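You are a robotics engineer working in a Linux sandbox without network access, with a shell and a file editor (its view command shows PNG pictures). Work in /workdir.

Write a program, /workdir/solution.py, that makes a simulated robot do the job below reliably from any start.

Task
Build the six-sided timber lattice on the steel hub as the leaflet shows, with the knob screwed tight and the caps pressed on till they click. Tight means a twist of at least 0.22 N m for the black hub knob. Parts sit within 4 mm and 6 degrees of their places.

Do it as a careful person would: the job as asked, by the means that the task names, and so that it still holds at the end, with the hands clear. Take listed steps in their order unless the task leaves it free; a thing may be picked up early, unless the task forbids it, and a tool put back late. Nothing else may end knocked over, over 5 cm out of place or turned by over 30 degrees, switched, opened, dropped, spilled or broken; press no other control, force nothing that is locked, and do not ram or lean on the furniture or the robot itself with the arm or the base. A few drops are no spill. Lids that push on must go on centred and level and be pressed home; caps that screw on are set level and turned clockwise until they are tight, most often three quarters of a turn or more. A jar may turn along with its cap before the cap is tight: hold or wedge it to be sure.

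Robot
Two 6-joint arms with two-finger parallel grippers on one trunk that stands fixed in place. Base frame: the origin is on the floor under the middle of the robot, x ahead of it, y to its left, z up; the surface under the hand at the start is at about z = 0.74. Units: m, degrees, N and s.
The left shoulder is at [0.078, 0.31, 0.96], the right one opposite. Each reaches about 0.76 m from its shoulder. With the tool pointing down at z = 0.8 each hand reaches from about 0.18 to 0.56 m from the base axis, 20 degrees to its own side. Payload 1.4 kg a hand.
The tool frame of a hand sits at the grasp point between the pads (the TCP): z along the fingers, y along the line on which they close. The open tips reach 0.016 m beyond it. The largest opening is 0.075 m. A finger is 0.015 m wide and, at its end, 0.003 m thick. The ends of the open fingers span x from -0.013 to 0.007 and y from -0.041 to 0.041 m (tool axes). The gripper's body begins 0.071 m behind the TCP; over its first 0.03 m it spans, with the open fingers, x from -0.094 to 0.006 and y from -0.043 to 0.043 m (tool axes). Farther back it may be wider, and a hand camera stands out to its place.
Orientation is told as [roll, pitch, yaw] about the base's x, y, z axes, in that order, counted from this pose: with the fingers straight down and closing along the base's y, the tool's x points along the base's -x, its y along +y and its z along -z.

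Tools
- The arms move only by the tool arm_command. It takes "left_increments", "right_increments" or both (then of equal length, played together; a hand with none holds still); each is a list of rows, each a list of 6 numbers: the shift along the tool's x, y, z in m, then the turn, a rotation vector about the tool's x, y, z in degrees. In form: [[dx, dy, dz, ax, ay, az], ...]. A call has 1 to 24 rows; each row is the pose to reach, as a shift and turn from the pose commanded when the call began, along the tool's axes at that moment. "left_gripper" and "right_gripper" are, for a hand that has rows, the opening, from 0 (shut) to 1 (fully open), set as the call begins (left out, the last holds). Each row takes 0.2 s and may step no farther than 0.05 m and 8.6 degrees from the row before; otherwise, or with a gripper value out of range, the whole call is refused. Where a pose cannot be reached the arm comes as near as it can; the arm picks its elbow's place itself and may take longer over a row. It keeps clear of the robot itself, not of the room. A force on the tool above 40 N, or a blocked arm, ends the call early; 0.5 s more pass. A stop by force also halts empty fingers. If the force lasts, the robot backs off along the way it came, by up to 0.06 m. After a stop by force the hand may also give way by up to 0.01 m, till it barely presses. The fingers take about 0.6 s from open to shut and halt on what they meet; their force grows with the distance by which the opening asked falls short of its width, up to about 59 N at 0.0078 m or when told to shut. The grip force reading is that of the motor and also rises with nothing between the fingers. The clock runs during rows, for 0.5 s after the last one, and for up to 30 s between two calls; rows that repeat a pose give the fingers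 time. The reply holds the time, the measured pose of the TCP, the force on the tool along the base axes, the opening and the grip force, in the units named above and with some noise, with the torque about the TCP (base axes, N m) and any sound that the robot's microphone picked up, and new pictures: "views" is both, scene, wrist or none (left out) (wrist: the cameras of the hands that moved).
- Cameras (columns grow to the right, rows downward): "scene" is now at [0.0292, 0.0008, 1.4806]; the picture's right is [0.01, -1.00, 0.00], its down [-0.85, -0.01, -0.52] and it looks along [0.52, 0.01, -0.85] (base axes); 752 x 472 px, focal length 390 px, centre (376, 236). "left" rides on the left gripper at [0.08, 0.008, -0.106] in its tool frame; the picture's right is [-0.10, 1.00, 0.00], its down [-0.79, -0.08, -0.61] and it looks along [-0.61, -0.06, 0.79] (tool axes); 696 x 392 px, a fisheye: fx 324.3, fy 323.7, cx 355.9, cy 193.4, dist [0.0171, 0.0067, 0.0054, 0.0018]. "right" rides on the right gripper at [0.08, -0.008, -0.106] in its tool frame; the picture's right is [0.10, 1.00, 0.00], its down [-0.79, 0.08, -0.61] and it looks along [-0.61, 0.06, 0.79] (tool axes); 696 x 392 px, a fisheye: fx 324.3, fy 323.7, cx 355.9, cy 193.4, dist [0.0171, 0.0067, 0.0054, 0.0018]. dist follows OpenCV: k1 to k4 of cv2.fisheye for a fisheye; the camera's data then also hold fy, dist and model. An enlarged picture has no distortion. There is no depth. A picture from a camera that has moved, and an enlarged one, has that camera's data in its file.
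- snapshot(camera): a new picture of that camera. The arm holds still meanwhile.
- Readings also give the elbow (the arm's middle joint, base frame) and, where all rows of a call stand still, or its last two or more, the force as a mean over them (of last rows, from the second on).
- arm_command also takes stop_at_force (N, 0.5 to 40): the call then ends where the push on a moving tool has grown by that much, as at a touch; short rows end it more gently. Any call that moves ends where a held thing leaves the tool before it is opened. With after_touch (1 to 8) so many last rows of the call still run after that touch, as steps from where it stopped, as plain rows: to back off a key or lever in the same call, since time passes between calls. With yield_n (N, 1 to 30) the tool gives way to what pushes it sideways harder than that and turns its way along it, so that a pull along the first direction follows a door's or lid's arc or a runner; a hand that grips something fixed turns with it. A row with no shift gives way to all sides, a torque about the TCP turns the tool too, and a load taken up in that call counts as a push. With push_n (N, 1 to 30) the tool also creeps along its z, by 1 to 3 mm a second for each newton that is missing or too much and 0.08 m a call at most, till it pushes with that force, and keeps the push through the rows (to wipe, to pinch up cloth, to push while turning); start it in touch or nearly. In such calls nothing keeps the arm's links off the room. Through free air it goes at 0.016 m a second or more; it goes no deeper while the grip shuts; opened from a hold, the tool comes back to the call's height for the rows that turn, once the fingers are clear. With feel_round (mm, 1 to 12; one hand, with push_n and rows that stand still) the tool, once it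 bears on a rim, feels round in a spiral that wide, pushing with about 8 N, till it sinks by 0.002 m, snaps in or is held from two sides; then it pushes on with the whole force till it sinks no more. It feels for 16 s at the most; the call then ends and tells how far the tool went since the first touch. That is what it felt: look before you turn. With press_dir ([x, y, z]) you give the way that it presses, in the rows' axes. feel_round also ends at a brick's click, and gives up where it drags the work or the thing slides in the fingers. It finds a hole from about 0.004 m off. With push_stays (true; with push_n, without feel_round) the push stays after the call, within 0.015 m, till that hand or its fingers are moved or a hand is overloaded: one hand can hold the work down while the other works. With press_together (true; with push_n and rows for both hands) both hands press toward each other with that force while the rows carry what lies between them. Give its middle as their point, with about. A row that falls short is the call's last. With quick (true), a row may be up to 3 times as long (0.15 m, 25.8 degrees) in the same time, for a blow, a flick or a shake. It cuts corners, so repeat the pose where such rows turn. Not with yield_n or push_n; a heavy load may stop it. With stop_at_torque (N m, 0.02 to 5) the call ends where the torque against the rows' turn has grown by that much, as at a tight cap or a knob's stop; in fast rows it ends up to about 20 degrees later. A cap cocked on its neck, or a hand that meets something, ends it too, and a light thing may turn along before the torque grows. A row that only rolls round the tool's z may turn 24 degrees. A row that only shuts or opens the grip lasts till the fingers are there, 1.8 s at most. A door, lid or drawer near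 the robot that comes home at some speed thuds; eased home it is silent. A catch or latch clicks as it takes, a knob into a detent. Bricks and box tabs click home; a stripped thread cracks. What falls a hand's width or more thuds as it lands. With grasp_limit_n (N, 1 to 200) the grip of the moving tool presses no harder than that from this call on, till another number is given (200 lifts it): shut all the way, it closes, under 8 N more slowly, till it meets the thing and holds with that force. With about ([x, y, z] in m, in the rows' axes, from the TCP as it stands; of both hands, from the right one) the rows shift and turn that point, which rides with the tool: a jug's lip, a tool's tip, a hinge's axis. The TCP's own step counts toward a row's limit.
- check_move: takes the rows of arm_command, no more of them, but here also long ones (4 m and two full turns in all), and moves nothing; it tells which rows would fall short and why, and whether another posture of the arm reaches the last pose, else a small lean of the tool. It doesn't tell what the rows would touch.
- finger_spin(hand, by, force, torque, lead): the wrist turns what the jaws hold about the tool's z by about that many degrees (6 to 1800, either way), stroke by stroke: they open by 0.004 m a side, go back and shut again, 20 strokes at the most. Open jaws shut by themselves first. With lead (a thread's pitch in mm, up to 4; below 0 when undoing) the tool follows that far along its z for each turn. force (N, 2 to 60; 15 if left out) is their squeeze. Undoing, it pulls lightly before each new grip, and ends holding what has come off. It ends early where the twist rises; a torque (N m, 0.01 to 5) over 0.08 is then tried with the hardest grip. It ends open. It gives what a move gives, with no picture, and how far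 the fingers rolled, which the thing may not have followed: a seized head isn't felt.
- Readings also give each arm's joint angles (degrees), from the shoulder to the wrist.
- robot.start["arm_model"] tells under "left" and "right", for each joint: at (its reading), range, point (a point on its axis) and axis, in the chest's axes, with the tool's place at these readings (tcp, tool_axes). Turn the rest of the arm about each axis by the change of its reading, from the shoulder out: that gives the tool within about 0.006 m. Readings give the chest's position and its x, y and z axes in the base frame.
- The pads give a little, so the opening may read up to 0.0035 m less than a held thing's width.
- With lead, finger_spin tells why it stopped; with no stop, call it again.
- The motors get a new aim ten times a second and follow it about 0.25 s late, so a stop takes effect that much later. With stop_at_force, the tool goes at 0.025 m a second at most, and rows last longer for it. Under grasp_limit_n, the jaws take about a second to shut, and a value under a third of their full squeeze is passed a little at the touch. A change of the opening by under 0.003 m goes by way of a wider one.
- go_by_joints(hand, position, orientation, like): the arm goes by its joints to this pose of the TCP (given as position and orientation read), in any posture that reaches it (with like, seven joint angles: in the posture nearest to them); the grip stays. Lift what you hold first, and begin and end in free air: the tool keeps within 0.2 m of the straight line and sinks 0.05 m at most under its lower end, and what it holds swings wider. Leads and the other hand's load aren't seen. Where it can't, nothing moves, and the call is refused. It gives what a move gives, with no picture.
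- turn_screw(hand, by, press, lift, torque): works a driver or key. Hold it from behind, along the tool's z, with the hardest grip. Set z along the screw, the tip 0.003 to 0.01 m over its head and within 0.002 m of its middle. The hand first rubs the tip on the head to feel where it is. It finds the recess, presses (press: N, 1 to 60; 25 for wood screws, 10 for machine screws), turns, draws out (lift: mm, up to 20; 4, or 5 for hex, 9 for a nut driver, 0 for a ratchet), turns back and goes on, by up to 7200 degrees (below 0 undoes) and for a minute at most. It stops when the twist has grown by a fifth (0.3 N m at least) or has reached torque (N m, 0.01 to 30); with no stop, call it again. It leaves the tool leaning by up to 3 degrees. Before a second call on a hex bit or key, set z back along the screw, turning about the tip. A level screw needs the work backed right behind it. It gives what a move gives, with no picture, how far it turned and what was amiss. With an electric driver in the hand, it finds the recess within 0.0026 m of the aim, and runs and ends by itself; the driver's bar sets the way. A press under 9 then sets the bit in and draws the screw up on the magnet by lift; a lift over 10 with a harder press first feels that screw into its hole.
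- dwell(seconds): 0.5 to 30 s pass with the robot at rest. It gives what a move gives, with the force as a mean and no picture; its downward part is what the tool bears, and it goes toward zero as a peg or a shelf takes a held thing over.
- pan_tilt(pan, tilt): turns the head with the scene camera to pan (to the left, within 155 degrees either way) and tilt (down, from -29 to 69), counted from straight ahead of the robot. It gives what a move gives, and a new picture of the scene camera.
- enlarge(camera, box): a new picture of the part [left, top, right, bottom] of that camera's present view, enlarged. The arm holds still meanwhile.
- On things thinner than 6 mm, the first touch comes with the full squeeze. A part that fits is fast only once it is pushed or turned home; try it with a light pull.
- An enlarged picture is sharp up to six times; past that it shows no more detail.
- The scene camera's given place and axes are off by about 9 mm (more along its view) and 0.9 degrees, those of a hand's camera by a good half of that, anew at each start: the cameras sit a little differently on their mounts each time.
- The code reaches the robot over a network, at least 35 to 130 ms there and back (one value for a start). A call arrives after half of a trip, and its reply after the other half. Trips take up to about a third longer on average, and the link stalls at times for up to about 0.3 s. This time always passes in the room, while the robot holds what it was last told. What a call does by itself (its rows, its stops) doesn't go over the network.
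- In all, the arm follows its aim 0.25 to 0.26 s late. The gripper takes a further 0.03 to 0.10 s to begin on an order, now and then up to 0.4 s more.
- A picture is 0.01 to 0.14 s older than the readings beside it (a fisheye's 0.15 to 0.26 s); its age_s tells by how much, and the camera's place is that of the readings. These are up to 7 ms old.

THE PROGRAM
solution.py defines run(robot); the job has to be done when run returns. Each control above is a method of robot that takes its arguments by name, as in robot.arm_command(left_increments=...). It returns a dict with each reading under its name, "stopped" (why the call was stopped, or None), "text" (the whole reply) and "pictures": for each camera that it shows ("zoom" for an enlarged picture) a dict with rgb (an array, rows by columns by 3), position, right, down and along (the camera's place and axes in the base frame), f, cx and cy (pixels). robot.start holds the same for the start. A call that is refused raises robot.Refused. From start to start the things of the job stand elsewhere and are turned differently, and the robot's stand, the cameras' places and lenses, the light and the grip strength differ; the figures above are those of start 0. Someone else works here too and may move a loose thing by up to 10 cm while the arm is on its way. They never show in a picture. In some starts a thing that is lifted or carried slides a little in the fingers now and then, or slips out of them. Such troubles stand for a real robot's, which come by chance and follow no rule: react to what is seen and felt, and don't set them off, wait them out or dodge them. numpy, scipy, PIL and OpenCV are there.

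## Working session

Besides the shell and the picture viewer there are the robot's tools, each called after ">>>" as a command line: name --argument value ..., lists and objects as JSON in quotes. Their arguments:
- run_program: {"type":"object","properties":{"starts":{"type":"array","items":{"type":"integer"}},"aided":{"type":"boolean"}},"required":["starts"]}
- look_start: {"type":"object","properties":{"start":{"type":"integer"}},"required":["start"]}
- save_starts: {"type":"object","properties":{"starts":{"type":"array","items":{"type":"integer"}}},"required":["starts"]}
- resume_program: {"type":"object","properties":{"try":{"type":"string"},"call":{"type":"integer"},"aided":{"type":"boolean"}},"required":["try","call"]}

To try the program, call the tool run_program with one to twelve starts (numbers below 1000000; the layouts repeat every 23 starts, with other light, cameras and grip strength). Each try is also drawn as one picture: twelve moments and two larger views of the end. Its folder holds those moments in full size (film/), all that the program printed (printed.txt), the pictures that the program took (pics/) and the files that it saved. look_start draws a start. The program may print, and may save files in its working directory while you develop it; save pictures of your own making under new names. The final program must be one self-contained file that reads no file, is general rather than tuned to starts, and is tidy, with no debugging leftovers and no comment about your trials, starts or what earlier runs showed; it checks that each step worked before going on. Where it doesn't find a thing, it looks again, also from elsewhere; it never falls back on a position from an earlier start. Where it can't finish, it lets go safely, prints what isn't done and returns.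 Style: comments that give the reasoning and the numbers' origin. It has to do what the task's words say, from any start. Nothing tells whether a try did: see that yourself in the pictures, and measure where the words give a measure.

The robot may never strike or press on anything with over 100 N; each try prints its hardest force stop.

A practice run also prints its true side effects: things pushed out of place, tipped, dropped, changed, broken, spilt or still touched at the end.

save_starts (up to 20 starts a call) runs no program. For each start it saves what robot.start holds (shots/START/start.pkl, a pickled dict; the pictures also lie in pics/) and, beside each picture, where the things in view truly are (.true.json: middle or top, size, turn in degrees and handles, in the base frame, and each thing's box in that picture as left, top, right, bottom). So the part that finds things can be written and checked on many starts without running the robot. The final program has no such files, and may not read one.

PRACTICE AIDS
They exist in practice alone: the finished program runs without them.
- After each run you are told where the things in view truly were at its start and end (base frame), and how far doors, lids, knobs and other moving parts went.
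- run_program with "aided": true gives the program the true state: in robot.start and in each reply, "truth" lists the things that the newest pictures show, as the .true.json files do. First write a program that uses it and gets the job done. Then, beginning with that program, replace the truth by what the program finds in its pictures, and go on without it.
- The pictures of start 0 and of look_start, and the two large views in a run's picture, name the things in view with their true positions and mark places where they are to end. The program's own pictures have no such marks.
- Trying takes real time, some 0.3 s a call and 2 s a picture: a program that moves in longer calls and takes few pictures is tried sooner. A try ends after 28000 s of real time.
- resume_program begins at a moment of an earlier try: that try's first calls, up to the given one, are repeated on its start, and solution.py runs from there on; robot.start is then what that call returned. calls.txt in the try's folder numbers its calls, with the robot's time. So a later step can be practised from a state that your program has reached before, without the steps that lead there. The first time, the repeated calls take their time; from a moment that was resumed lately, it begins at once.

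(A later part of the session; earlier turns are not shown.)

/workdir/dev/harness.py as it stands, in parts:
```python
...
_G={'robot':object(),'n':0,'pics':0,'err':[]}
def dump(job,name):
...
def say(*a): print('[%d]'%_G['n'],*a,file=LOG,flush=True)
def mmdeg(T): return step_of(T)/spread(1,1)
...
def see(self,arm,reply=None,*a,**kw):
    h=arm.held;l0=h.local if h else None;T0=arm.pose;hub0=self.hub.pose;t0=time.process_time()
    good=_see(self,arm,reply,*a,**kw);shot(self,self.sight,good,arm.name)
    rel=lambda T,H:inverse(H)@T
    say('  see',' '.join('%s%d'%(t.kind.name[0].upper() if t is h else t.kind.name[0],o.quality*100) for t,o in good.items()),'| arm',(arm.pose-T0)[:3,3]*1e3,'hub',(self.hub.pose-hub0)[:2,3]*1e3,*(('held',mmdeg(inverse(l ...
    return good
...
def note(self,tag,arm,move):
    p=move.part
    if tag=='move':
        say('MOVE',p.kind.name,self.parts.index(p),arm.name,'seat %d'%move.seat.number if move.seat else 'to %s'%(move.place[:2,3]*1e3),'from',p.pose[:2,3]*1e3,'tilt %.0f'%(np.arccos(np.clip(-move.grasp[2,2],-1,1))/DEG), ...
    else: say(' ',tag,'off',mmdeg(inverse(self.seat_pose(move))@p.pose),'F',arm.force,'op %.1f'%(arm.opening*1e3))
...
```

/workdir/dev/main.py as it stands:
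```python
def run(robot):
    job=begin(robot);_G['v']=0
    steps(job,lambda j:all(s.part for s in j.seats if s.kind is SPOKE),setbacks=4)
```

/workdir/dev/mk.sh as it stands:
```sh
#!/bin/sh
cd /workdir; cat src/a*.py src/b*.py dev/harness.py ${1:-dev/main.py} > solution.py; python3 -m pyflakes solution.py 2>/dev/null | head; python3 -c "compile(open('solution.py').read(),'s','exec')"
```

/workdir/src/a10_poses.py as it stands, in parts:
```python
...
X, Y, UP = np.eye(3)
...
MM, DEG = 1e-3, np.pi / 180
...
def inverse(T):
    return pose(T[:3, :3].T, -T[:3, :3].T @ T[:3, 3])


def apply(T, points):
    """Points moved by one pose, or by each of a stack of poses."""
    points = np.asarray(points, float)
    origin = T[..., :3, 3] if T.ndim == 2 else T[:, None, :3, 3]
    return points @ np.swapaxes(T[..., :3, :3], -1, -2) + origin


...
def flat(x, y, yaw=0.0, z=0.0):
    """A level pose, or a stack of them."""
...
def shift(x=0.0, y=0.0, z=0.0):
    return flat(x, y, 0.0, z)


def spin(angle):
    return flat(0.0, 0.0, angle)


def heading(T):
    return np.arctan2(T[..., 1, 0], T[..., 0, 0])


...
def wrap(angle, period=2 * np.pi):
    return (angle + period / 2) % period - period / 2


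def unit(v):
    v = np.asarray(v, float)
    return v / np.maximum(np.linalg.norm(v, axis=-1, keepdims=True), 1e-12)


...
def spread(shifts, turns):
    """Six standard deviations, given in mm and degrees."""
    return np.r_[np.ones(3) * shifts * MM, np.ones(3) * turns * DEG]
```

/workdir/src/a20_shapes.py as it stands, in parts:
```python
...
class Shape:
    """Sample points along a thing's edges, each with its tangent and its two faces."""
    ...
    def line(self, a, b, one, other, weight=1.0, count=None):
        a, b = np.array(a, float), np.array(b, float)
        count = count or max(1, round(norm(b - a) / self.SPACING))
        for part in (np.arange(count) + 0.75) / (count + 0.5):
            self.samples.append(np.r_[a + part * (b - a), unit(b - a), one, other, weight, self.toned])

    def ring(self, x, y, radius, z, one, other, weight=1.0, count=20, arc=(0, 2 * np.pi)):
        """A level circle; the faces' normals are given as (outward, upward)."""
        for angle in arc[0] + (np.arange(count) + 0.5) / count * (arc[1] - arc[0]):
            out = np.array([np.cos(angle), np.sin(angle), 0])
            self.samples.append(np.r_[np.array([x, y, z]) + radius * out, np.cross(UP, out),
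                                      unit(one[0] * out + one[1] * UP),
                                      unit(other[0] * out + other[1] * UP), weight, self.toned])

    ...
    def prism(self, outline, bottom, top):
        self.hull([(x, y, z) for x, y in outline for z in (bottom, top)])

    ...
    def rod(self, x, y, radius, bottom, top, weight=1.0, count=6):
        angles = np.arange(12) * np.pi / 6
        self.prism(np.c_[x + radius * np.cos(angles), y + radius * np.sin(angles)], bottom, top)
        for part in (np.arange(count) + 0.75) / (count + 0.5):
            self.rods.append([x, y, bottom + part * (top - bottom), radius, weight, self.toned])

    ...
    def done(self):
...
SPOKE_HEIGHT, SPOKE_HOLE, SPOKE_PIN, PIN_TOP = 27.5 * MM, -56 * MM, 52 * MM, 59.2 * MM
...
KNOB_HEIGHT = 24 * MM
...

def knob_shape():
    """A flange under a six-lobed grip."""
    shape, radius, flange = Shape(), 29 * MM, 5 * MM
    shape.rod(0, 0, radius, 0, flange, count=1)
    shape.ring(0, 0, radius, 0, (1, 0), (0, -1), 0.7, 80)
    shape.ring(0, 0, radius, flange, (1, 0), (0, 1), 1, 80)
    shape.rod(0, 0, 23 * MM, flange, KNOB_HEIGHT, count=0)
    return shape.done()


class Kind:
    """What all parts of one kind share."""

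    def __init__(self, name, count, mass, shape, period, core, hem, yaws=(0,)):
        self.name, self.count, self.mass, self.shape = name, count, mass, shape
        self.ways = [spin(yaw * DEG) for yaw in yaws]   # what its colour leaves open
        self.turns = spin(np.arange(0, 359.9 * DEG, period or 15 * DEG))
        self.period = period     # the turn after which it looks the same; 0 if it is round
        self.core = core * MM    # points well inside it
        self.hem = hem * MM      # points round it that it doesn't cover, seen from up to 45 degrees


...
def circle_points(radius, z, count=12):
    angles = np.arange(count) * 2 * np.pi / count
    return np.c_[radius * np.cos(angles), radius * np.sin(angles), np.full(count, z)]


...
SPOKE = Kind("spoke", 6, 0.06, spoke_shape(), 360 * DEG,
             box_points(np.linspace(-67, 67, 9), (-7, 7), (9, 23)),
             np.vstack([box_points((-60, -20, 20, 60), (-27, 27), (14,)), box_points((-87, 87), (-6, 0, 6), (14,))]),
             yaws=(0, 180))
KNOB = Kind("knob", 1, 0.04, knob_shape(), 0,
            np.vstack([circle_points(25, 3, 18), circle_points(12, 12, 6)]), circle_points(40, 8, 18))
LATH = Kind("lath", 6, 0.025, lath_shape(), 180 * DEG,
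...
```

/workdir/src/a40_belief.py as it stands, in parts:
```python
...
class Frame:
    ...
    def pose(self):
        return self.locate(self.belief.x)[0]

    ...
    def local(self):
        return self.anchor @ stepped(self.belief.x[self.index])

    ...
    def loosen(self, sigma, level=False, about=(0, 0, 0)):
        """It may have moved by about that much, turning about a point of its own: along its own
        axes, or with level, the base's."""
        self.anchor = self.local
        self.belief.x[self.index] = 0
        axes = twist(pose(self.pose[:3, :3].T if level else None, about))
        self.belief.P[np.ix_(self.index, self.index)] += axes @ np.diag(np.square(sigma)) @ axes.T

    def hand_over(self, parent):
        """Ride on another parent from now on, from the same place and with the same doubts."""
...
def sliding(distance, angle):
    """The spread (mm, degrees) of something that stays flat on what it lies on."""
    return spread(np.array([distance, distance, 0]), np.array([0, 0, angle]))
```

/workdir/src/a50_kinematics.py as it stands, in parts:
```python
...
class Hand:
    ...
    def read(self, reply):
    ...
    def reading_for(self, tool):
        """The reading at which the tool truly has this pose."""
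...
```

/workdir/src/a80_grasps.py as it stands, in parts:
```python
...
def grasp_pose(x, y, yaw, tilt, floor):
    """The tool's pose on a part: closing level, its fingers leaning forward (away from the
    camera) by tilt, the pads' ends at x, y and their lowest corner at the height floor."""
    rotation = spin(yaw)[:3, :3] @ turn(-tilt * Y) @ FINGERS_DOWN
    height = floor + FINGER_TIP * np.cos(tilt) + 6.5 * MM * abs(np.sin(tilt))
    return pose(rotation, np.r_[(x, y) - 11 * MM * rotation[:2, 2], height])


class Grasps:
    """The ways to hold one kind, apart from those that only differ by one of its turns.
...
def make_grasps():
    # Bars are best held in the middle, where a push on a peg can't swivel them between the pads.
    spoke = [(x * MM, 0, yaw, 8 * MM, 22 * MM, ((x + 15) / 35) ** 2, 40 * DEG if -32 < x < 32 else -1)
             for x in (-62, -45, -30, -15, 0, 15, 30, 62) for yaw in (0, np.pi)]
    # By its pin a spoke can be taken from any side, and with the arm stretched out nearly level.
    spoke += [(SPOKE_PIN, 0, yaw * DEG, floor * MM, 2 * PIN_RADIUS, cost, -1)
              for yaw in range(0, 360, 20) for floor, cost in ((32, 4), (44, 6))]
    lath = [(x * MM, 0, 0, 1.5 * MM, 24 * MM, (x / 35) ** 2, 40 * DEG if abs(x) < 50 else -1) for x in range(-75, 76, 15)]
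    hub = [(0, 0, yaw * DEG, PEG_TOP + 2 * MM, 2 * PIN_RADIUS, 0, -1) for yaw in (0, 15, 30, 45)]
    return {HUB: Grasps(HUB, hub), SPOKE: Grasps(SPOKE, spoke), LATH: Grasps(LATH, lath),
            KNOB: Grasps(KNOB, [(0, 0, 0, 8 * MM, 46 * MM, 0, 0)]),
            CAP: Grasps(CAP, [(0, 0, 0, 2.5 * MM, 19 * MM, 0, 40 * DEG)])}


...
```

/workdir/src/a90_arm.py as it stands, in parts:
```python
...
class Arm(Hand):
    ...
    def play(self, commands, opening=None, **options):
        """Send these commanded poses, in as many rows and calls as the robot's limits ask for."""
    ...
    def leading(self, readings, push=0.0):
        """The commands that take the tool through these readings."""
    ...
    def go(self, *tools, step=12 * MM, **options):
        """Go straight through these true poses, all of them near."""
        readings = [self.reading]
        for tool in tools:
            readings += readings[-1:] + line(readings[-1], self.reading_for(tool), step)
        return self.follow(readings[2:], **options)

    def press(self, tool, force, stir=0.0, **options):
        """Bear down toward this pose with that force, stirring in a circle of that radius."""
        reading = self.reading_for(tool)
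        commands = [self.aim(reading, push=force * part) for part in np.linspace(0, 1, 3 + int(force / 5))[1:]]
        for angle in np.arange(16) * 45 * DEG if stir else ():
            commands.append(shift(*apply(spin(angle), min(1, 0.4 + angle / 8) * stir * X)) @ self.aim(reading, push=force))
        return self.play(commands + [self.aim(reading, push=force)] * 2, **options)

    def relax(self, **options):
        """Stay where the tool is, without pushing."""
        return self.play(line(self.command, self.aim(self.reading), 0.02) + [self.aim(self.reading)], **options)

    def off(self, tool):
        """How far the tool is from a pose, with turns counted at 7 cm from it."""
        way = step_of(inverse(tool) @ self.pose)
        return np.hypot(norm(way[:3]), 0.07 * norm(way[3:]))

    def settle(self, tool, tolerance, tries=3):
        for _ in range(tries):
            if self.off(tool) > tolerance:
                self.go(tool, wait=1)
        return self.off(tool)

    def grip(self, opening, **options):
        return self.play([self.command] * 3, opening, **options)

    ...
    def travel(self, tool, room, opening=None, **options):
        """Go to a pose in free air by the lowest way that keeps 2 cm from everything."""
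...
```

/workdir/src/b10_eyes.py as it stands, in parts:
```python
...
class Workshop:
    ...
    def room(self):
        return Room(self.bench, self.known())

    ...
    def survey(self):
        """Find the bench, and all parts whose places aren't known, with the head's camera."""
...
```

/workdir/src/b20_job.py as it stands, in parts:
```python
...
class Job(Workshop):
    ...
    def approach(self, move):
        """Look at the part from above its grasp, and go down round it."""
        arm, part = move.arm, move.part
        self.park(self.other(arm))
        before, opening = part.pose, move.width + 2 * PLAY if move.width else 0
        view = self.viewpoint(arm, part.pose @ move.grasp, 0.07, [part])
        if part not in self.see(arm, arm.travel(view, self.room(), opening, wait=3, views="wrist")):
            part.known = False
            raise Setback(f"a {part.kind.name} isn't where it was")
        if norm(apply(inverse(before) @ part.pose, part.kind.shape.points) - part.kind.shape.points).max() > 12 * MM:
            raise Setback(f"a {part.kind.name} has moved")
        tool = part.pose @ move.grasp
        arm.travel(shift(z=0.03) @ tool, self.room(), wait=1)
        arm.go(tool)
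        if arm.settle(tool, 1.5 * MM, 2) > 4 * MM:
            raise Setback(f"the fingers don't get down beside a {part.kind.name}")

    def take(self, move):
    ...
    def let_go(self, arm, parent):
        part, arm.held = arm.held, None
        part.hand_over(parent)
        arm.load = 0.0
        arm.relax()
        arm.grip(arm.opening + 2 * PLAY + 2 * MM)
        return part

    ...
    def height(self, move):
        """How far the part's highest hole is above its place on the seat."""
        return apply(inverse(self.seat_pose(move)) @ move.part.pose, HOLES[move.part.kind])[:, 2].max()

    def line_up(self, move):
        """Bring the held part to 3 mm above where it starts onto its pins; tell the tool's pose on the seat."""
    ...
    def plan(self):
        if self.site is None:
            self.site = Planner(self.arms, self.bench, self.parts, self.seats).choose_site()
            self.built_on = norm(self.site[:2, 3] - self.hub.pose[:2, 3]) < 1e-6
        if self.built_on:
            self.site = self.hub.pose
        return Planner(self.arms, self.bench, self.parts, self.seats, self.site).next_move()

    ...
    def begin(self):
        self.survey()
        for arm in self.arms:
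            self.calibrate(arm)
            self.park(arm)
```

View /tmp/m.png

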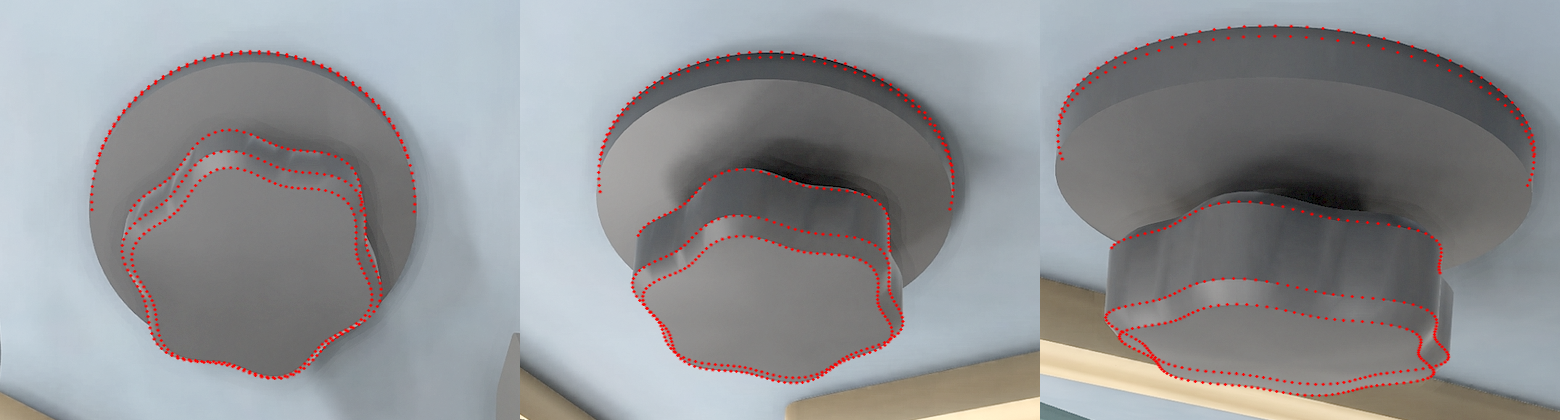

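```bash
cd /workdir; cat > dev/ed.py <<'E'
def sub(f,a,b):
    f='/workdir/'+f;s=open(f).read();assert s.count(a)==1,(f,a[:60],s.count(a));open(f,'w').write(s.replace(a,b))
def cut(f,a,b,new):
    f='/workdir/'+f;s=open(f).read();assert s.count(a)==1,(f,a,s.count(a));i=s.index(a);j=s.index(b,i+1) if b else len(s);open(f,'w').write(s[:i]+new+s[j:])
E
PYTHONPATH=dev python3 - <<'E'
from ed import *
cut('src/a20_shapes.py','def knob_shape():','class Kind:','''def knob_shape():
    """A flange, a neck, and a grip with six lobes, one of them along x."""
    shape, radius, flange, under, shoulder = Shape(), 29 * MM, 5 * MM, 14 * MM, 22 * MM
    shape.rod(0, 0, radius, 0, flange, count=1)
    shape.ring(0, 0, radius, 0, (1, 0), (0, -1), 1, 80)
    shape.ring(0, 0, radius, flange, (1, 0), (0, 1), 0.3, 80)
    angles = np.arange(66) * 2 * np.pi / 66
    lobes = apply(spin(angles), [X])[:, 0] * (20.4 + 1.45 * np.cos(6 * angles))[:, None] * MM
    shape.prism(lobes[::11, :2] * 0.99, under, KNOB_HEIGHT - MM)
    shape.toned = False
    for a, b in zip(lobes, np.roll(lobes, -1, 0)):
        out = unit(np.cross(b - a, UP))
        shape.line(a + under * UP, b + under * UP, out, -UP, 0.3)
        shape.line(a + shoulder * UP, b + shoulder * UP, out, unit(out + UP), 0.7)
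    return shape.done()


''')
sub('src/a20_shapes.py','''KNOB = Kind("knob", 1, 0.04, knob_shape(), 0,
            np.vstack([circle_points(25, 3, 18), circle_points(12, 12, 6)]), circle_points(40, 8, 18))''','''KNOB = Kind("knob", 1, 0.04, knob_shape(), 60 * DEG,
            np.vstack([circle_points(25, 3, 18), circle_points(12, 12, 6)]), circle_points(40, 8, 18),
            yaws=range(0, 60, 12))''')
sub('src/a80_grasps.py','KNOB: Grasps(KNOB, [(0, 0, 0, 8 * MM, 46 * MM, 0, 0)]),','KNOB: Grasps(KNOB, [(-3 * MM, 0, 0, 8 * MM, 41 * MM, 0, 0)]),')
sub('src/b20_job.py','''        tool = part.pose @ move.grasp
        arm.travel(shift(z=0.03) @ tool, self.room(), wait=1)
        arm.go(tool)
''','''        tool = part.pose @ move.grasp
        arm.travel(shift(z=0.03) @ tool, self.room(), wait=1)
        arm.go(tool)
''')
E
cat > dev/m1.py <<'E'
def run(robot):
    job=begin(robot,'/workdir/runs/014_start2/state_259.pkl')
    knob=job.parts[7];knob.known=False;job.survey();say('knob',heading(knob.pose)/DEG%60)
    move=job.plan();arm=move.arm;job.note('move',arm,move);job.take(move);say('knob',heading(knob.pose)/DEG%60,arm.opening)
    tool=job.line_up(move)
    arm.go(tool,step=4*MM,wait=0,free=False);job.note('down',arm,move)
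    for f,s in((5,0),(12,0),(12,.005)): arm.press(tool,f,s);job.note('pressed',arm,move)
    job.see(arm,arm.relax(views='wrist'));job.note('seen',arm,move)
    dump(job,'state_%d.pkl'%_G['n'])
    hub0=job.hub.pose;total=0;tight=False
    for stroke in range(8):
        while arm.joints[5]<90*DEG and not tight:
            H=job.hub.pose;L=inverse(H)@knob.pose;y=heading(L)
            tools=[H@flat(0,0,y-a*DEG,L[2,3])@move.grasp for a in np.arange(5,21,5)]
            cmd=arm.leading([arm.reading_for(t) for t in tools],15);arm.play(cmd+cmd[-1:]*2);total+=20
            say(total,'z %.1f'%(job.height(move)*1e3),'lag %.1f'%(wrap(heading(inverse(H)@knob.pose)-y)/DEG+20),'M %.2f %.2f %.2f'%tuple(arm.torque),'F',arm.force,'q6 %.0f'%(arm.joints[5]/DEG))
            tight=abs(arm.torque[2])>.25
        job.see(arm,arm.relax(views='wrist'));job.note('seen',arm,move);say('hub',mmdeg(inverse(hub0)@job.hub.pose))
        job.let_go(arm,job.hub)
        T=arm.pose;c=job.hub.pose
        if tight: break
        arm.go(*[c@spin(a*DEG)@inverse(c)@T for a in range(15,181,15)],step=.03)
        knob.loosen(spread(np.array([.5,.5,2]),np.array([1,1,3])))
        job.see(arm);say('knob on hub',mmdeg(knob.local))
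        dump(job,'state_%d.pkl'%_G['n'])
        k=min(KNOB.turns,key=lambda k:arm.off(knob.pose@k@move.grasp));knob.anchor=knob.local@k;job.belief.x[knob.index]=0
        L=knob.local;arm.settle(job.hub.pose@flat(0,0,heading(L),L[2,3])@move.grasp,.001);arm.grip(0);knob.hand_over(arm);arm.held=knob;say('op',arm.opening)
    arm.go(shift(z=.06)@arm.pose);job.see(arm);say('knob on hub',mmdeg(knob.local))
E
sh dev/mk.sh dev/m1.py
```

```text
(no output)
```

>>> resume_program --try "014_start2" --call 259

```text
start 2: the program ran to its end; ended at 1031 s after 170 calls; force stops 0; side effects: cell knob is still touched; picture: runs/017_start2/film.png
truly, at the start (base frame, m): steel hub middle [0.511, 0.044, 0.76], turned -1.0 degrees; dark spoke middle [0.365, 0.483, 0.77], turned 39.0 degrees; dark spoke middle [0.255, 0.065, 0.77], turned 66.0 degrees; dark spoke middle [0.519, 0.47, 0.77], turned 56.0 degrees; dark spoke middle [0.753, 0.257, 0.77], turned 106.0 degrees; dark spoke middle [0.41, 0.289, 0.77], turned -47.0 degrees; dark spoke middle [0.288, 0.258, 0.77], turned 77.0 degrees; pale lath middle [0.269, -0.312, 0.745], turned -98.0 degrees; pale lath middle [0.363, -0.162, 0.745], turned 116.0 degrees; pale lath middle [0.509, -0.178, 0.745], turned -99.0 degrees; pale lath middle [0.236, -0.112, 0.745], turned -90.0 degrees; pale lath middle [0.563, -0.395, 0.745], turned 30.0 degrees; pale lath middle [0.426, -0.358, 0.745], turned -103.0 degrees; orange pin cap middle [0.23, 0.225, 0.748], turned -50.0 degrees; orange pin cap middle [0.23, 0.164, 0.748], turned -88.0 degrees; orange pin cap middle [0.55, 0.264, 0.748], turned 103.0 degrees
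truly, at the end (base frame, m): steel hub middle [0.36, -0.007, 0.79], turned -11.0 degrees; dark spoke middle [0.453, -0.023, 0.792], turned -9.0 degrees; dark spoke middle [0.423, 0.063, 0.791], turned 48.0 degrees; dark spoke middle [0.393, -0.095, 0.795], turned -69.0 degrees; dark spoke middle [0.268, 0.01, 0.8], turned 170.0 degrees; dark spoke middle [0.3, -0.079, 0.8], turned -129.0 degrees; dark spoke middle [0.331, 0.082, 0.796], turned 107.0 degrees; pale lath middle [0.269, -0.312, 0.745], turned -98.0 degrees; pale lath middle [0.479, -0.537, 0.745], turned -150.0 degrees; pale lath middle [0.533, -0.261, 0.745], turned 133.0 degrees; pale lath middle [0.302, -0.527, 0.745], turned 124.0 degrees; pale lath middle [0.563, -0.395, 0.745], turned 30.0 degrees; pale lath middle [0.426, -0.358, 0.745], turned -103.0 degrees; orange pin cap middle [0.23, 0.225, 0.748], turned -50.0 degrees; orange pin cap middle [0.23, 0.164, 0.748], turned -88.0 degrees; orange pin cap middle [0.55, 0.264, 0.748], turned 103.0 degrees
```

```bash
cd /workdir; cat runs/017_start2/log.txt | cut -c1-150
```

```text
[263] knob 50.05491163158771
[263] MOVE knob 7 right seat 0 from [ 391.0 -495.9] tilt 0 at [-3.0  0.0 24.0] w 41 cost 0.2 t 675.7
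[264]   see k78 l85 l89 c79 l90 l84 | arm [-0.0  1.0  0.1] hub [0.1 0.2] 1.4s
[268] knob 49.78712516800502 0.0375
[269]   see K75 h86 s87 s72 s74 s86 s76 s89 c78 c84 c87 | arm [-0.6  0.3  0.5] hub [ 0.0 -0.1] held [ 0.0 -0.1 -0.2 -0.0 -0.1  0.1] 1.7s
[271]   see K73 s82 s80 s79 s72 s80 s100 c87 c83 c89 | arm [ 1.1 -0.4 -0.3] hub [-0.0  0.1] held [ 0.0 -0.0 -0.1 -0.0  0.0  0.0] 1.5s
[272]   lined off [-0.4 -0.1 16.2 -0.1  0.2 -0.0] F [-1.6 -1.2 -0.2] op 37.5
[273]   down off [ 0.4  1.1  7.2  0.0 -0.3  0.1] F [-0.1  0.1  1.5] op 37.5
[274]   pressed off [ 0.4  1.1  6.2  0.1 -0.2  0.1] F [ 1.1 -0.4  7.2] op 37.5
[275]   pressed off [ 0.1  1.5  5.0  0.4 -0.1 -0.0] F [ 1.4  1.4 15.2] op 37.5
[276]   pressed off [ 0.3  1.5  4.9  0.4 -0.5 -0.0] F [-5.4 -5.1 13.6] op 37.5
[277]   see K86 s72 s86 s77 s86 s99 s80 c92 c88 c82 | arm [ 0.2 -0.8  0.3] hub [0.1 0.2] held [-0.0  0.0 -0.1  0.0  0.2 -0.0] 1.0s
[277]   seen off [ 0.3  0.2  7.0  0.2 -0.2 -0.1] F [-1.7 -1.4  1.0] op 37.5
[278] 20 z 4.9 lag 0.5 M 0.40 -0.26 0.06 F [-0.6 -1.4 13.2] q6 11
[279] 40 z 4.7 lag 0.7 M 0.19 -0.33 0.04 F [-0.2 -0.3 15.9] q6 29
[280] 60 z 4.5 lag 0.1 M -0.14 0.31 0.01 F [ 1.2  1.5 15.1] q6 47
[281] 80 z 4.6 lag 0.2 M -0.15 -0.02 0.04 F [ 1.9  1.8 15.5] q6 66
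[282] 100 z 4.5 lag 0.0 M -0.27 0.05 0.09 F [ 0.8  1.4 14.8] q6 86
[283] 120 z 4.5 lag 0.1 M -0.64 0.38 0.04 F [ 2.3  2.7 14.1] q6 106
[284]   see K84 s62 s77 s95 s60 s96 s100 | arm [ 0.1 -0.9  0.2] hub [-0.1  0.1] held [ 0.1  0.0 -0.2  0.0 -0.1 -0.0] 1.1s
[284]   seen off [  -0.2   -0.0    6.6    0.3   -0.1 -118.5] F [2.0 2.0 2.1] op 37.5
[284] hub [ 0.0  0.2  0.0  0.0  0.0 -0.1]
[290]   see h73 s60 s76 s90 s60 s91 s99 k88 c91 c85 | arm [-0.3  0.1 -0.1] hub [-0.0  0.0] 1.0s
[290] knob on hub [  -0.2   -0.1   34.7    0.2    0.3 -113.9]
[293] op 0.0375
[294] 140 z 4.8 lag -0.1 M 0.03 0.35 0.02 F [-0.3 -1.0 14.1] q6 -50
[295] 160 z 4.4 lag -0.3 M 0.44 -0.26 0.06 F [-3.0 -3.7 15.0] q6 -31
[296] 180 z 4.6 lag 0.1 M -0.01 0.26 0.06 F [-0.8 -1.0 15.9] q6 -12
[297] 200 z 4.6 lag -0.2 M -0.18 0.24 0.05 F [ 0.7  0.7 14.2] q6 6
[298] 220 z 4.4 lag -0.2 M -0.16 0.31 0.08 F [ 3.2  2.5 15.1] q6 25
[299] 240 z 4.5 lag 0.1 M -0.15 -0.16 0.04 F [ 0.7  0.8 14.5] q6 43
[300] 260 z 4.3 lag 0.6 M 0.14 -0.39 0.05 F [ 1.5  0.7 16.1] q6 62
[301] 280 z 4.2 lag -0.2 M -0.17 -0.02 0.03 F [ 1.8  1.4 14.8] q6 81
[302] 300 z 4.3 lag -0.2 M -0.65 0.48 0.05 F [ 2.9  2.8 15.2] q6 102
[303]   see K81 h88 s63 s72 s97 s68 s97 s99 c79 l99 | arm [ 0.5 -1.4 -0.1] hub [-0.1  0.1] held [ 0.3  0.1 -0.2 -0.0  0.1  0.1] 1.3s
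[303]   seen off [   0.0   -0.1    6.2   -0.2   -0.1 -114.5] F [3.3 1.9 2.5] op 37.5
[303] hub [ 0.1  0.3  0.0  0.0  0.0 -0.2]
[309]   see h70 s62 s77 s87 s92 s85 k85 c89 c86 | arm [ 0.0 -0.1  0.2] hub [ 0.0 -0.0] 1.5s
[309] knob on hub [  -0.1   -0.1   33.9    0.2    0.4 -113.2]
[311] op 0.0374
[312] 320 z 4.1 lag -0.2 M 0.04 -0.16 0.04 F [-1.8 -2.4 13.0] q6 -50
[313] 340 z 4.0 lag -0.6 M 0.09 0.03 0.03 F [-0.5 -0.7 15.1] q6 -31
[314] 360 z 3.9 lag -0.2 M 0.25 -0.01 0.05 F [-1.0 -1.2 14.3] q6 -12
[315] 380 z 4.3 lag -0.2 M -0.10 0.29 0.03 F [ 2.0  2.0 13.6] q6 6
[316] 400 z 3.8 lag -0.1 M 0.18 -0.10 0.09 F [ 0.7  1.1 13.2] q6 24
[317] 420 z 3.8 lag -0.1 M -0.21 0.04 0.06 F [ 2.3  2.3 14.3] q6 43
[318] 440 z 3.8 lag 0.0 M -0.16 0.02 0.05 F [ 1.7  2.0 14.3] q6 62
[319] 460 z 3.8 lag -0.2 M 0.02 0.06 0.04 F [ 2.2  1.5 14.2] q6 82
[320] 480 z 3.7 lag 0.3 M 0.25 -0.50 0.00 F [ 0.5 -0.4 14.2] q6 102
[321]   see K83 h85 s73 s67 s96 s65 s97 s99 c87 l99 | arm [ 0.5 -0.2 -0.0] hub [-0.0  0.0] held [ 0.2  0.0  0.0 -0.2  0.2  0.2] 1.5s
[321]   seen off [   0.0   -0.2    5.5   -0.3   -0.1 -114.5] F [-2.0 -1.0  0.1] op 37.4
[321] hub [ 0.1  0.4  0.0  0.0  0.0 -0.2]
[327]   see h74 s70 s73 s90 s54 s92 s92 k87 c89 c85 | arm [ 0.4 -0.1 -0.2] hub [-0.0  0.0] 1.3s
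[327] knob on hub [  -0.1   -0.3   33.6    0.1    0.3 -110.8]
[331] op 0.0374
[332] 500 z 3.7 lag 0.3 M -0.10 0.16 0.04 F [-1.1 -1.4 14.6] q6 -52
[333] 520 z 3.5 lag 0.3 M 0.17 0.24 0.04 F [-1.5 -1.9 15.6] q6 -34
[334] 540 z 3.5 lag 0.5 M -0.05 0.39 0.06 F [ 0.7  0.2 16.4] q6 -16
[335] 560 z 3.5 lag 0.1 M -0.09 0.42 0.03 F [ 3.2  2.5 16.9] q6 2
[336] 580 z 3.7 lag 0.5 M 0.45 -0.27 0.02 F [-0.2 -0.3 15.4] q6 20
[337] 600 z 3.5 lag 0.0 M -0.01 -0.09 0.03 F [ 0.6 -0.2 15.1] q6 38
[338] 620 z 3.4 lag 0.3 M 0.00 -0.11 0.03 F [ 1.3  0.9 14.9] q6 57
[339] 640 z 3.3 lag 0.0 M -0.16 0.19 0.08 F [ 2.5  1.4 15.4] q6 76
[340] 660 z 3.2 lag -0.1 M -0.51 0.12 0.07 F [ 1.9  2.0 15.7] q6 96
[341]   see K86 h79 s80 s68 s95 s71 s96 c85 l94 l93 | arm [ 0.5 -0.8  0.1] hub [0.0 0.1] held [-0.2 -0.3 -0.5 -0.2  0.2  0.1] 1.3s
[341]   seen off [   0.1   -0.2    5.0   -0.4    0.1 -108.7] F [-1.8 -2.8  0.9] op 37.4
[341] hub [ 0.1  0.4  0.0  0.0  0.0 -0.2]
[347]   see h65 s63 s71 s94 s91 s74 s100 k78 c85 c83 | arm [-0.5  0.8  0.4] hub [ 0.0 -0.0] 1.2s
[347] knob on hub [  -0.1   -0.3   33.0   -0.2    0.2 -107.5]
[350] op 0.0374
[351] 680 z 3.0 lag -0.0 M 0.06 0.06 0.03 F [-0.5 -1.2 13.3] q6 -56
[352] 700 z 2.7 lag -0.2 M 0.17 -0.15 0.04 F [-3.0 -2.0 14.4] q6 -37
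[353] 720 z 2.7 lag 0.1 M -0.16 0.46 0.05 F [ 1.1  1.1 15.6] q6 -18
[354] 740 z 2.5 lag 0.1 M -0.19 0.39 0.04 F [ 2.7  2.4 15.3] q6 -0
[355] 760 z 2.5 lag -0.2 M 0.00 -0.02 0.01 F [ 0.6  0.6 14.4] q6 18
[356] 780 z 2.8 lag 0.0 M -0.03 0.04 0.07 F [ 2.2  1.5 14.0] q6 37
[357] 800 z 2.6 lag -0.1 M -0.07 -0.06 0.02 F [ 1.8  1.1 14.3] q6 56
[358] 820 z 2.5 lag 0.0 M -0.04 -0.02 0.04 F [ 1.6  1.4 13.8] q6 75
[359] 840 z 2.3 lag -0.2 M -0.45 0.11 0.05 F [ 2.9  2.5 14.7] q6 95
[360]   see K89 h77 s76 s68 s76 s64 s94 c77 l94 l82 | arm [ 0.6 -1.0 -0.2] hub [-0.0  0.0] held [-0.2  0.1 -0.2 -0.1  0.1  0.1] 1.4s
[360]   seen off [  -0.2   -0.3    4.2   -0.2   -0.3 -108.1] F [2.0 1.8 1.1] op 37.4
[360] hub [ 0.1  0.4  0.0  0.0  0.0 -0.2]
[366]   see h67 s70 s78 s89 s88 k86 c89 c84 | arm [ 0.4 -0.1  0.0] hub [-0.0  0.0] 0.8s
[366] knob on hub [  -0.1   -0.4   32.6    0.3   -0.0 -101.7]
[368] op 0.0374
[369] 860 z 2.9 lag -0.3 M 0.40 -0.44 0.07 F [-2.8 -3.6 13.3] q6 -60
[370] 880 z 2.3 lag 0.5 M -0.05 0.09 0.05 F [-0.7 -0.5 14.7] q6 -42
[371] 900 z 2.6 lag 0.1 M 0.08 0.19 0.07 F [-0.5 -1.2 15.2] q6 -24
[372] 920 z 2.6 lag -0.0 M 0.20 -0.03 0.04 F [-2.5 -2.2 15.0] q6 -6
[373] 940 z 2.5 lag 0.1 M -0.20 0.30 0.01 F [ 2.1  1.6 13.9] q6 13
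[374] 960 z 2.4 lag 0.1 M 0.05 -0.13 0.02 F [ 0.7  0.3 14.4] q6 31
[375] 980 z 2.6 lag 0.1 M -0.14 0.12 0.07 F [ 2.4  1.5 13.9] q6 50
[376] 1000 z 2.5 lag 0.0 M -0.31 0.14 0.07 F [ 1.9  1.9 14.4] q6 69
[377] 1020 z 2.2 lag 0.3 M -0.10 -0.11 0.04 F [ 1.2  1.6 14.5] q6 88
[378] 1040 z 2.3 lag -0.0 M -0.51 0.28 0.05 F [ 2.8  3.0 14.7] q6 108
[379]   see K79 s75 s82 s96 s65 s95 s100 | arm [ 0.6 -0.4 -0.1] hub [-0.0  0.0] held [-0.3 -0.0 -0.4 -0.0  0.1  0.2] 1.1s
[379]   seen off [  -0.3   -0.1    4.0   -0.7   -0.1 -120.8] F [ 0.7 -0.3  0.1] op 37.4
[379] hub [ 0.1  0.5  0.0  0.0  0.0 -0.2]
[385]   see s80 s72 s66 s89 s100 s88 k88 c82 c85 | arm [-0.0  0.0 -0.4] hub [-0.0 -0.0] 1.3s
[385] knob on hub [  -0.3   -0.2   31.7   -0.0    0.3 -120.2]
[389] op 0.0374
[390] 1060 z 1.8 lag 0.2 M 0.36 -0.17 0.07 F [-1.2 -1.1 15.4] q6 -44
[391] 1080 z 1.5 lag 0.2 M 0.46 -0.35 0.10 F [-2.7 -2.8 15.6] q6 -25
[392] 1100 z 1.4 lag 0.2 M 0.29 -0.09 0.04 F [-2.2 -2.2 15.3] q6 -7
[393] 1120 z 2.0 lag 0.4 M -0.22 0.31 0.05 F [ 2.8  2.7 15.7] q6 11
[394] 1140 z 1.8 lag 0.0 M -0.15 -0.02 0.06 F [ 1.7  1.0 15.2] q6 29
[395] 1160 z 1.6 lag 0.2 M -0.08 -0.09 0.02 F [ 1.2  0.6 15.5] q6 48
[396] 1180 z 1.6 lag -0.2 M -0.55 0.52 0.05 F [ 3.5  2.5 15.7] q6 67
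[397] 1200 z 1.5 lag -0.3 M -0.78 0.45 0.06 F [ 3.4  3.8 15.7] q6 87
[398] 1220 z 1.4 lag 0.5 M -0.19 0.00 0.04 F [ 2.3  1.4 15.6] q6 107
[399]   see K79 s66 s77 s86 s59 s94 s100 | arm [ 0.2 -0.3  0.2] hub [ 0.0 -0.0] held [-0.7 -0.3 -0.5 -0.2  0.1  0.2] 1.3s
[399]   seen off [  -0.1   -0.4    3.1   -0.4   -0.2 -119.1] F [-1.7  0.1  1.7] op 37.4
[399] hub [ 0.1  0.5  0.0  0.0  0.0 -0.2]
[405]   see s77 s68 s60 s94 s93 s99 k88 c89 c84 | arm [-0.4  0.2  0.1] hub [ 0.0 -0.0] 1.3s
[405] knob on hub [  -0.2   -0.4   31.1   -0.0    0.2 -118.6]
[409] op 0.0372
[410] 1240 z 1.0 lag 0.4 M -0.13 0.41 0.03 F [-0.2 -0.5 14.8] q6 -45
[411] 1260 z 1.0 lag 0.1 M -0.02 0.34 0.02 F [-1.4 -1.3 14.7] q6 -27
[412] 1280 z 0.5 lag -0.1 M 0.13 -0.01 0.05 F [-0.8 -0.3 15.2] q6 -8
[413] 1300 z 0.8 lag 0.2 M 0.05 0.07 0.05 F [ 1.2  1.0 14.8] q6 10
[414] 1320 z 0.7 lag 0.3 M 0.36 0.03 0.08 F [ 0.5 -0.5 14.0] q6 28
[415] 1340 z 0.9 lag 0.3 M 0.18 -0.26 0.07 F [ 0.8  0.5 14.6] q6 46
[416] 1360 z 0.7 lag 0.2 M 0.01 0.05 0.05 F [ 1.2  0.3 14.8] q6 65
[417] 1380 z 0.6 lag 0.2 M -0.18 -0.03 0.08 F [ 1.6  1.4 14.8] q6 84
[418] 1400 z 0.5 lag 0.3 M -0.45 0.32 0.07 F [ 1.7  0.8 15.3] q6 104
[419]   see K83 h72 s75 s73 s96 s64 s97 s100 | arm [ 0.6 -0.9 -0.0] hub [-0.1  0.1] held [ 0.3  0.4 -0.1 -0.1 -0.0  0.0] 1.1s
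[419]   seen off [  -0.1    0.2    2.5   -0.2   -0.0 -117.2] F [ 1.5 -0.6  0.9] op 37.2
[419] hub [ 0.1  0.6  0.0  0.0  0.0 -0.2]
[425]   see h68 s70 s92 s77 s88 s57 s99 k80 c81 c88 | arm [-1.0  1.2 -0.3] hub [ 0.0 -0.0] 1.5s
[425] knob on hub [  -0.1   -0.0   30.1    0.3    0.2 -116.0]
[427] op 0.0374
[429]   see K88 c89 c83 | arm [-0.0  0.1  0.2] hub [-0.0 -0.0] held [-0.1  0.1 -0.1  0.1 -0.1 -0.2] 2.0s
[429] knob on hub [ -3.8  -0.1  23.9  -0.1 179.5  -0.1]
```

```bash
cd /workdir; cat > dev/m1.py <<'E'
def run(robot):
    job=begin(robot,'/workdir/runs/017_start2/state_425.pkl')
    knob=job.parts[7];arm=job.arms[1];grasp=grasp_pose(-3*MM,0,0,0,8*MM)
    hub0=job.hub.pose;total=1400;tight=False
    for stroke in range(8):
        k=min(KNOB.turns,key=lambda k:arm.off(knob.pose@k@grasp));knob.anchor=knob.local@k;job.belief.x[knob.index]=0
        L=knob.local;arm.settle(job.hub.pose@flat(0,0,heading(L),L[2,3])@grasp,.001);arm.grip(0);knob.hand_over(arm);arm.held=knob;say('op',arm.opening)
        yy=heading(L);z=L[2,3];step=60 if z>.0288 else 6
        while arm.joints[5]<(50 if step>10 else 100)*DEG and not tight:
            H=job.hub.pose
            tools=[H@flat(0,0,yy-a*DEG,z)@grasp for a in np.linspace(0,step,step//6+1)[1:]];yy-=step*DEG
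            cmd=arm.leading([arm.reading_for(t) for t in tools],15);arm.play(cmd+cmd[-1:]*1);total+=step
            tight=abs(arm.torque[2])>.45
            if abs(arm.torque[2])>.09 or step>10: say(total,'lag %.1f'%(wrap(heading(inverse(H)@knob.pose)-yy)/DEG),'M %.2f %.2f %.2f'%tuple(arm.torque),'F',arm.force,'q6 %.0f'%(arm.joints[5]/DEG))
        job.see(arm,arm.relax(views='wrist'));say('hub',mmdeg(inverse(hub0)@job.hub.pose))
        job.let_go(arm,job.hub)
        T=arm.pose;c=job.hub.pose
        if tight: break
        arm.go(*[c@spin(a*DEG)@inverse(c)@T for a in range(15,181,15)],step=.03)
        knob.loosen(spread(np.array([.5,.5,2]),np.array([1,1,3])))
        job.see(arm);say('knob on hub',mmdeg(knob.local))
        dump(job,'state_%d.pkl'%_G['n'])
    arm.go(shift(z=.06)@arm.pose);job.see(arm);say('knob on hub',mmdeg(knob.local))
    knob.seat=[s for s in job.seats if s.kind is KNOB][0];knob.seat.part=knob
    for s in job.seats:
        if s.kind is SPOKE: s.part.loosen(sliding(0,1.5),about=SPOKE_HOLE*X)
    job.hub.loosen(sliding(1,2));job.see(arm)
    for s in job.seats:
        if s.kind is SPOKE: say(mmdeg(inverse(s.local)@s.part.local))
    dump(job,'state_%d.pkl'%_G['n'])
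E
sh dev/mk.sh dev/m1.py
```

```text
(no output)
```

>>> resume_program --try "017_start2" --call 425

```text
start 2: the program ran to its end; ended at 1376 s after 237 calls; force stops 0; side effects: none; picture: runs/018_start2/film.png
truly, at the start (base frame, m): steel hub middle [0.511, 0.044, 0.76], turned -1.0 degrees; dark spoke middle [0.365, 0.483, 0.77], turned 39.0 degrees; dark spoke middle [0.255, 0.065, 0.77], turned 66.0 degrees; dark spoke middle [0.519, 0.47, 0.77], turned 56.0 degrees; dark spoke middle [0.753, 0.257, 0.77], turned 106.0 degrees; dark spoke middle [0.41, 0.289, 0.77], turned -47.0 degrees; dark spoke middle [0.288, 0.258, 0.77], turned 77.0 degrees; pale lath middle [0.269, -0.312, 0.745], turned -98.0 degrees; pale lath middle [0.363, -0.162, 0.745], turned 116.0 degrees; pale lath middle [0.509, -0.178, 0.745], turned -99.0 degrees; pale lath middle [0.236, -0.112, 0.745], turned -90.0 degrees; pale lath middle [0.563, -0.395, 0.745], turned 30.0 degrees; pale lath middle [0.426, -0.358, 0.745], turned -103.0 degrees; orange pin cap middle [0.23, 0.225, 0.748], turned -50.0 degrees; orange pin cap middle [0.23, 0.164, 0.748], turned -88.0 degrees; orange pin cap middle [0.55, 0.264, 0.748], turned 103.0 degrees
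truly, at the end (base frame, m): steel hub middle [0.352, -0.007, 0.761], turned 95.0 degrees; dark spoke middle [0.343, 0.086, 0.77], turned 96.0 degrees; dark spoke middle [0.267, 0.031, 0.77], turned 156.0 degrees; dark spoke middle [0.428, 0.047, 0.77], turned 36.0 degrees; dark spoke middle [0.361, -0.099, 0.77], turned -84.0 degrees; dark spoke middle [0.437, -0.045, 0.77], turned -24.0 degrees; dark spoke middle [0.277, -0.061, 0.77], turned -144.0 degrees; pale lath middle [0.269, -0.312, 0.745], turned -98.0 degrees; pale lath middle [0.479, -0.537, 0.745], turned -150.0 degrees; pale lath middle [0.533, -0.261, 0.745], turned 133.0 degrees; pale lath middle [0.302, -0.527, 0.745], turned 124.0 degrees; pale lath middle [0.563, -0.395, 0.745], turned 30.0 degrees; pale lath middle [0.426, -0.358, 0.745], turned -103.0 degrees; orange pin cap middle [0.23, 0.225, 0.748], turned -50.0 degrees; orange pin cap middle [0.23, 0.164, 0.748], turned -88.0 degrees; orange pin cap middle [0.55, 0.264, 0.748], turned 103.0 degrees
```

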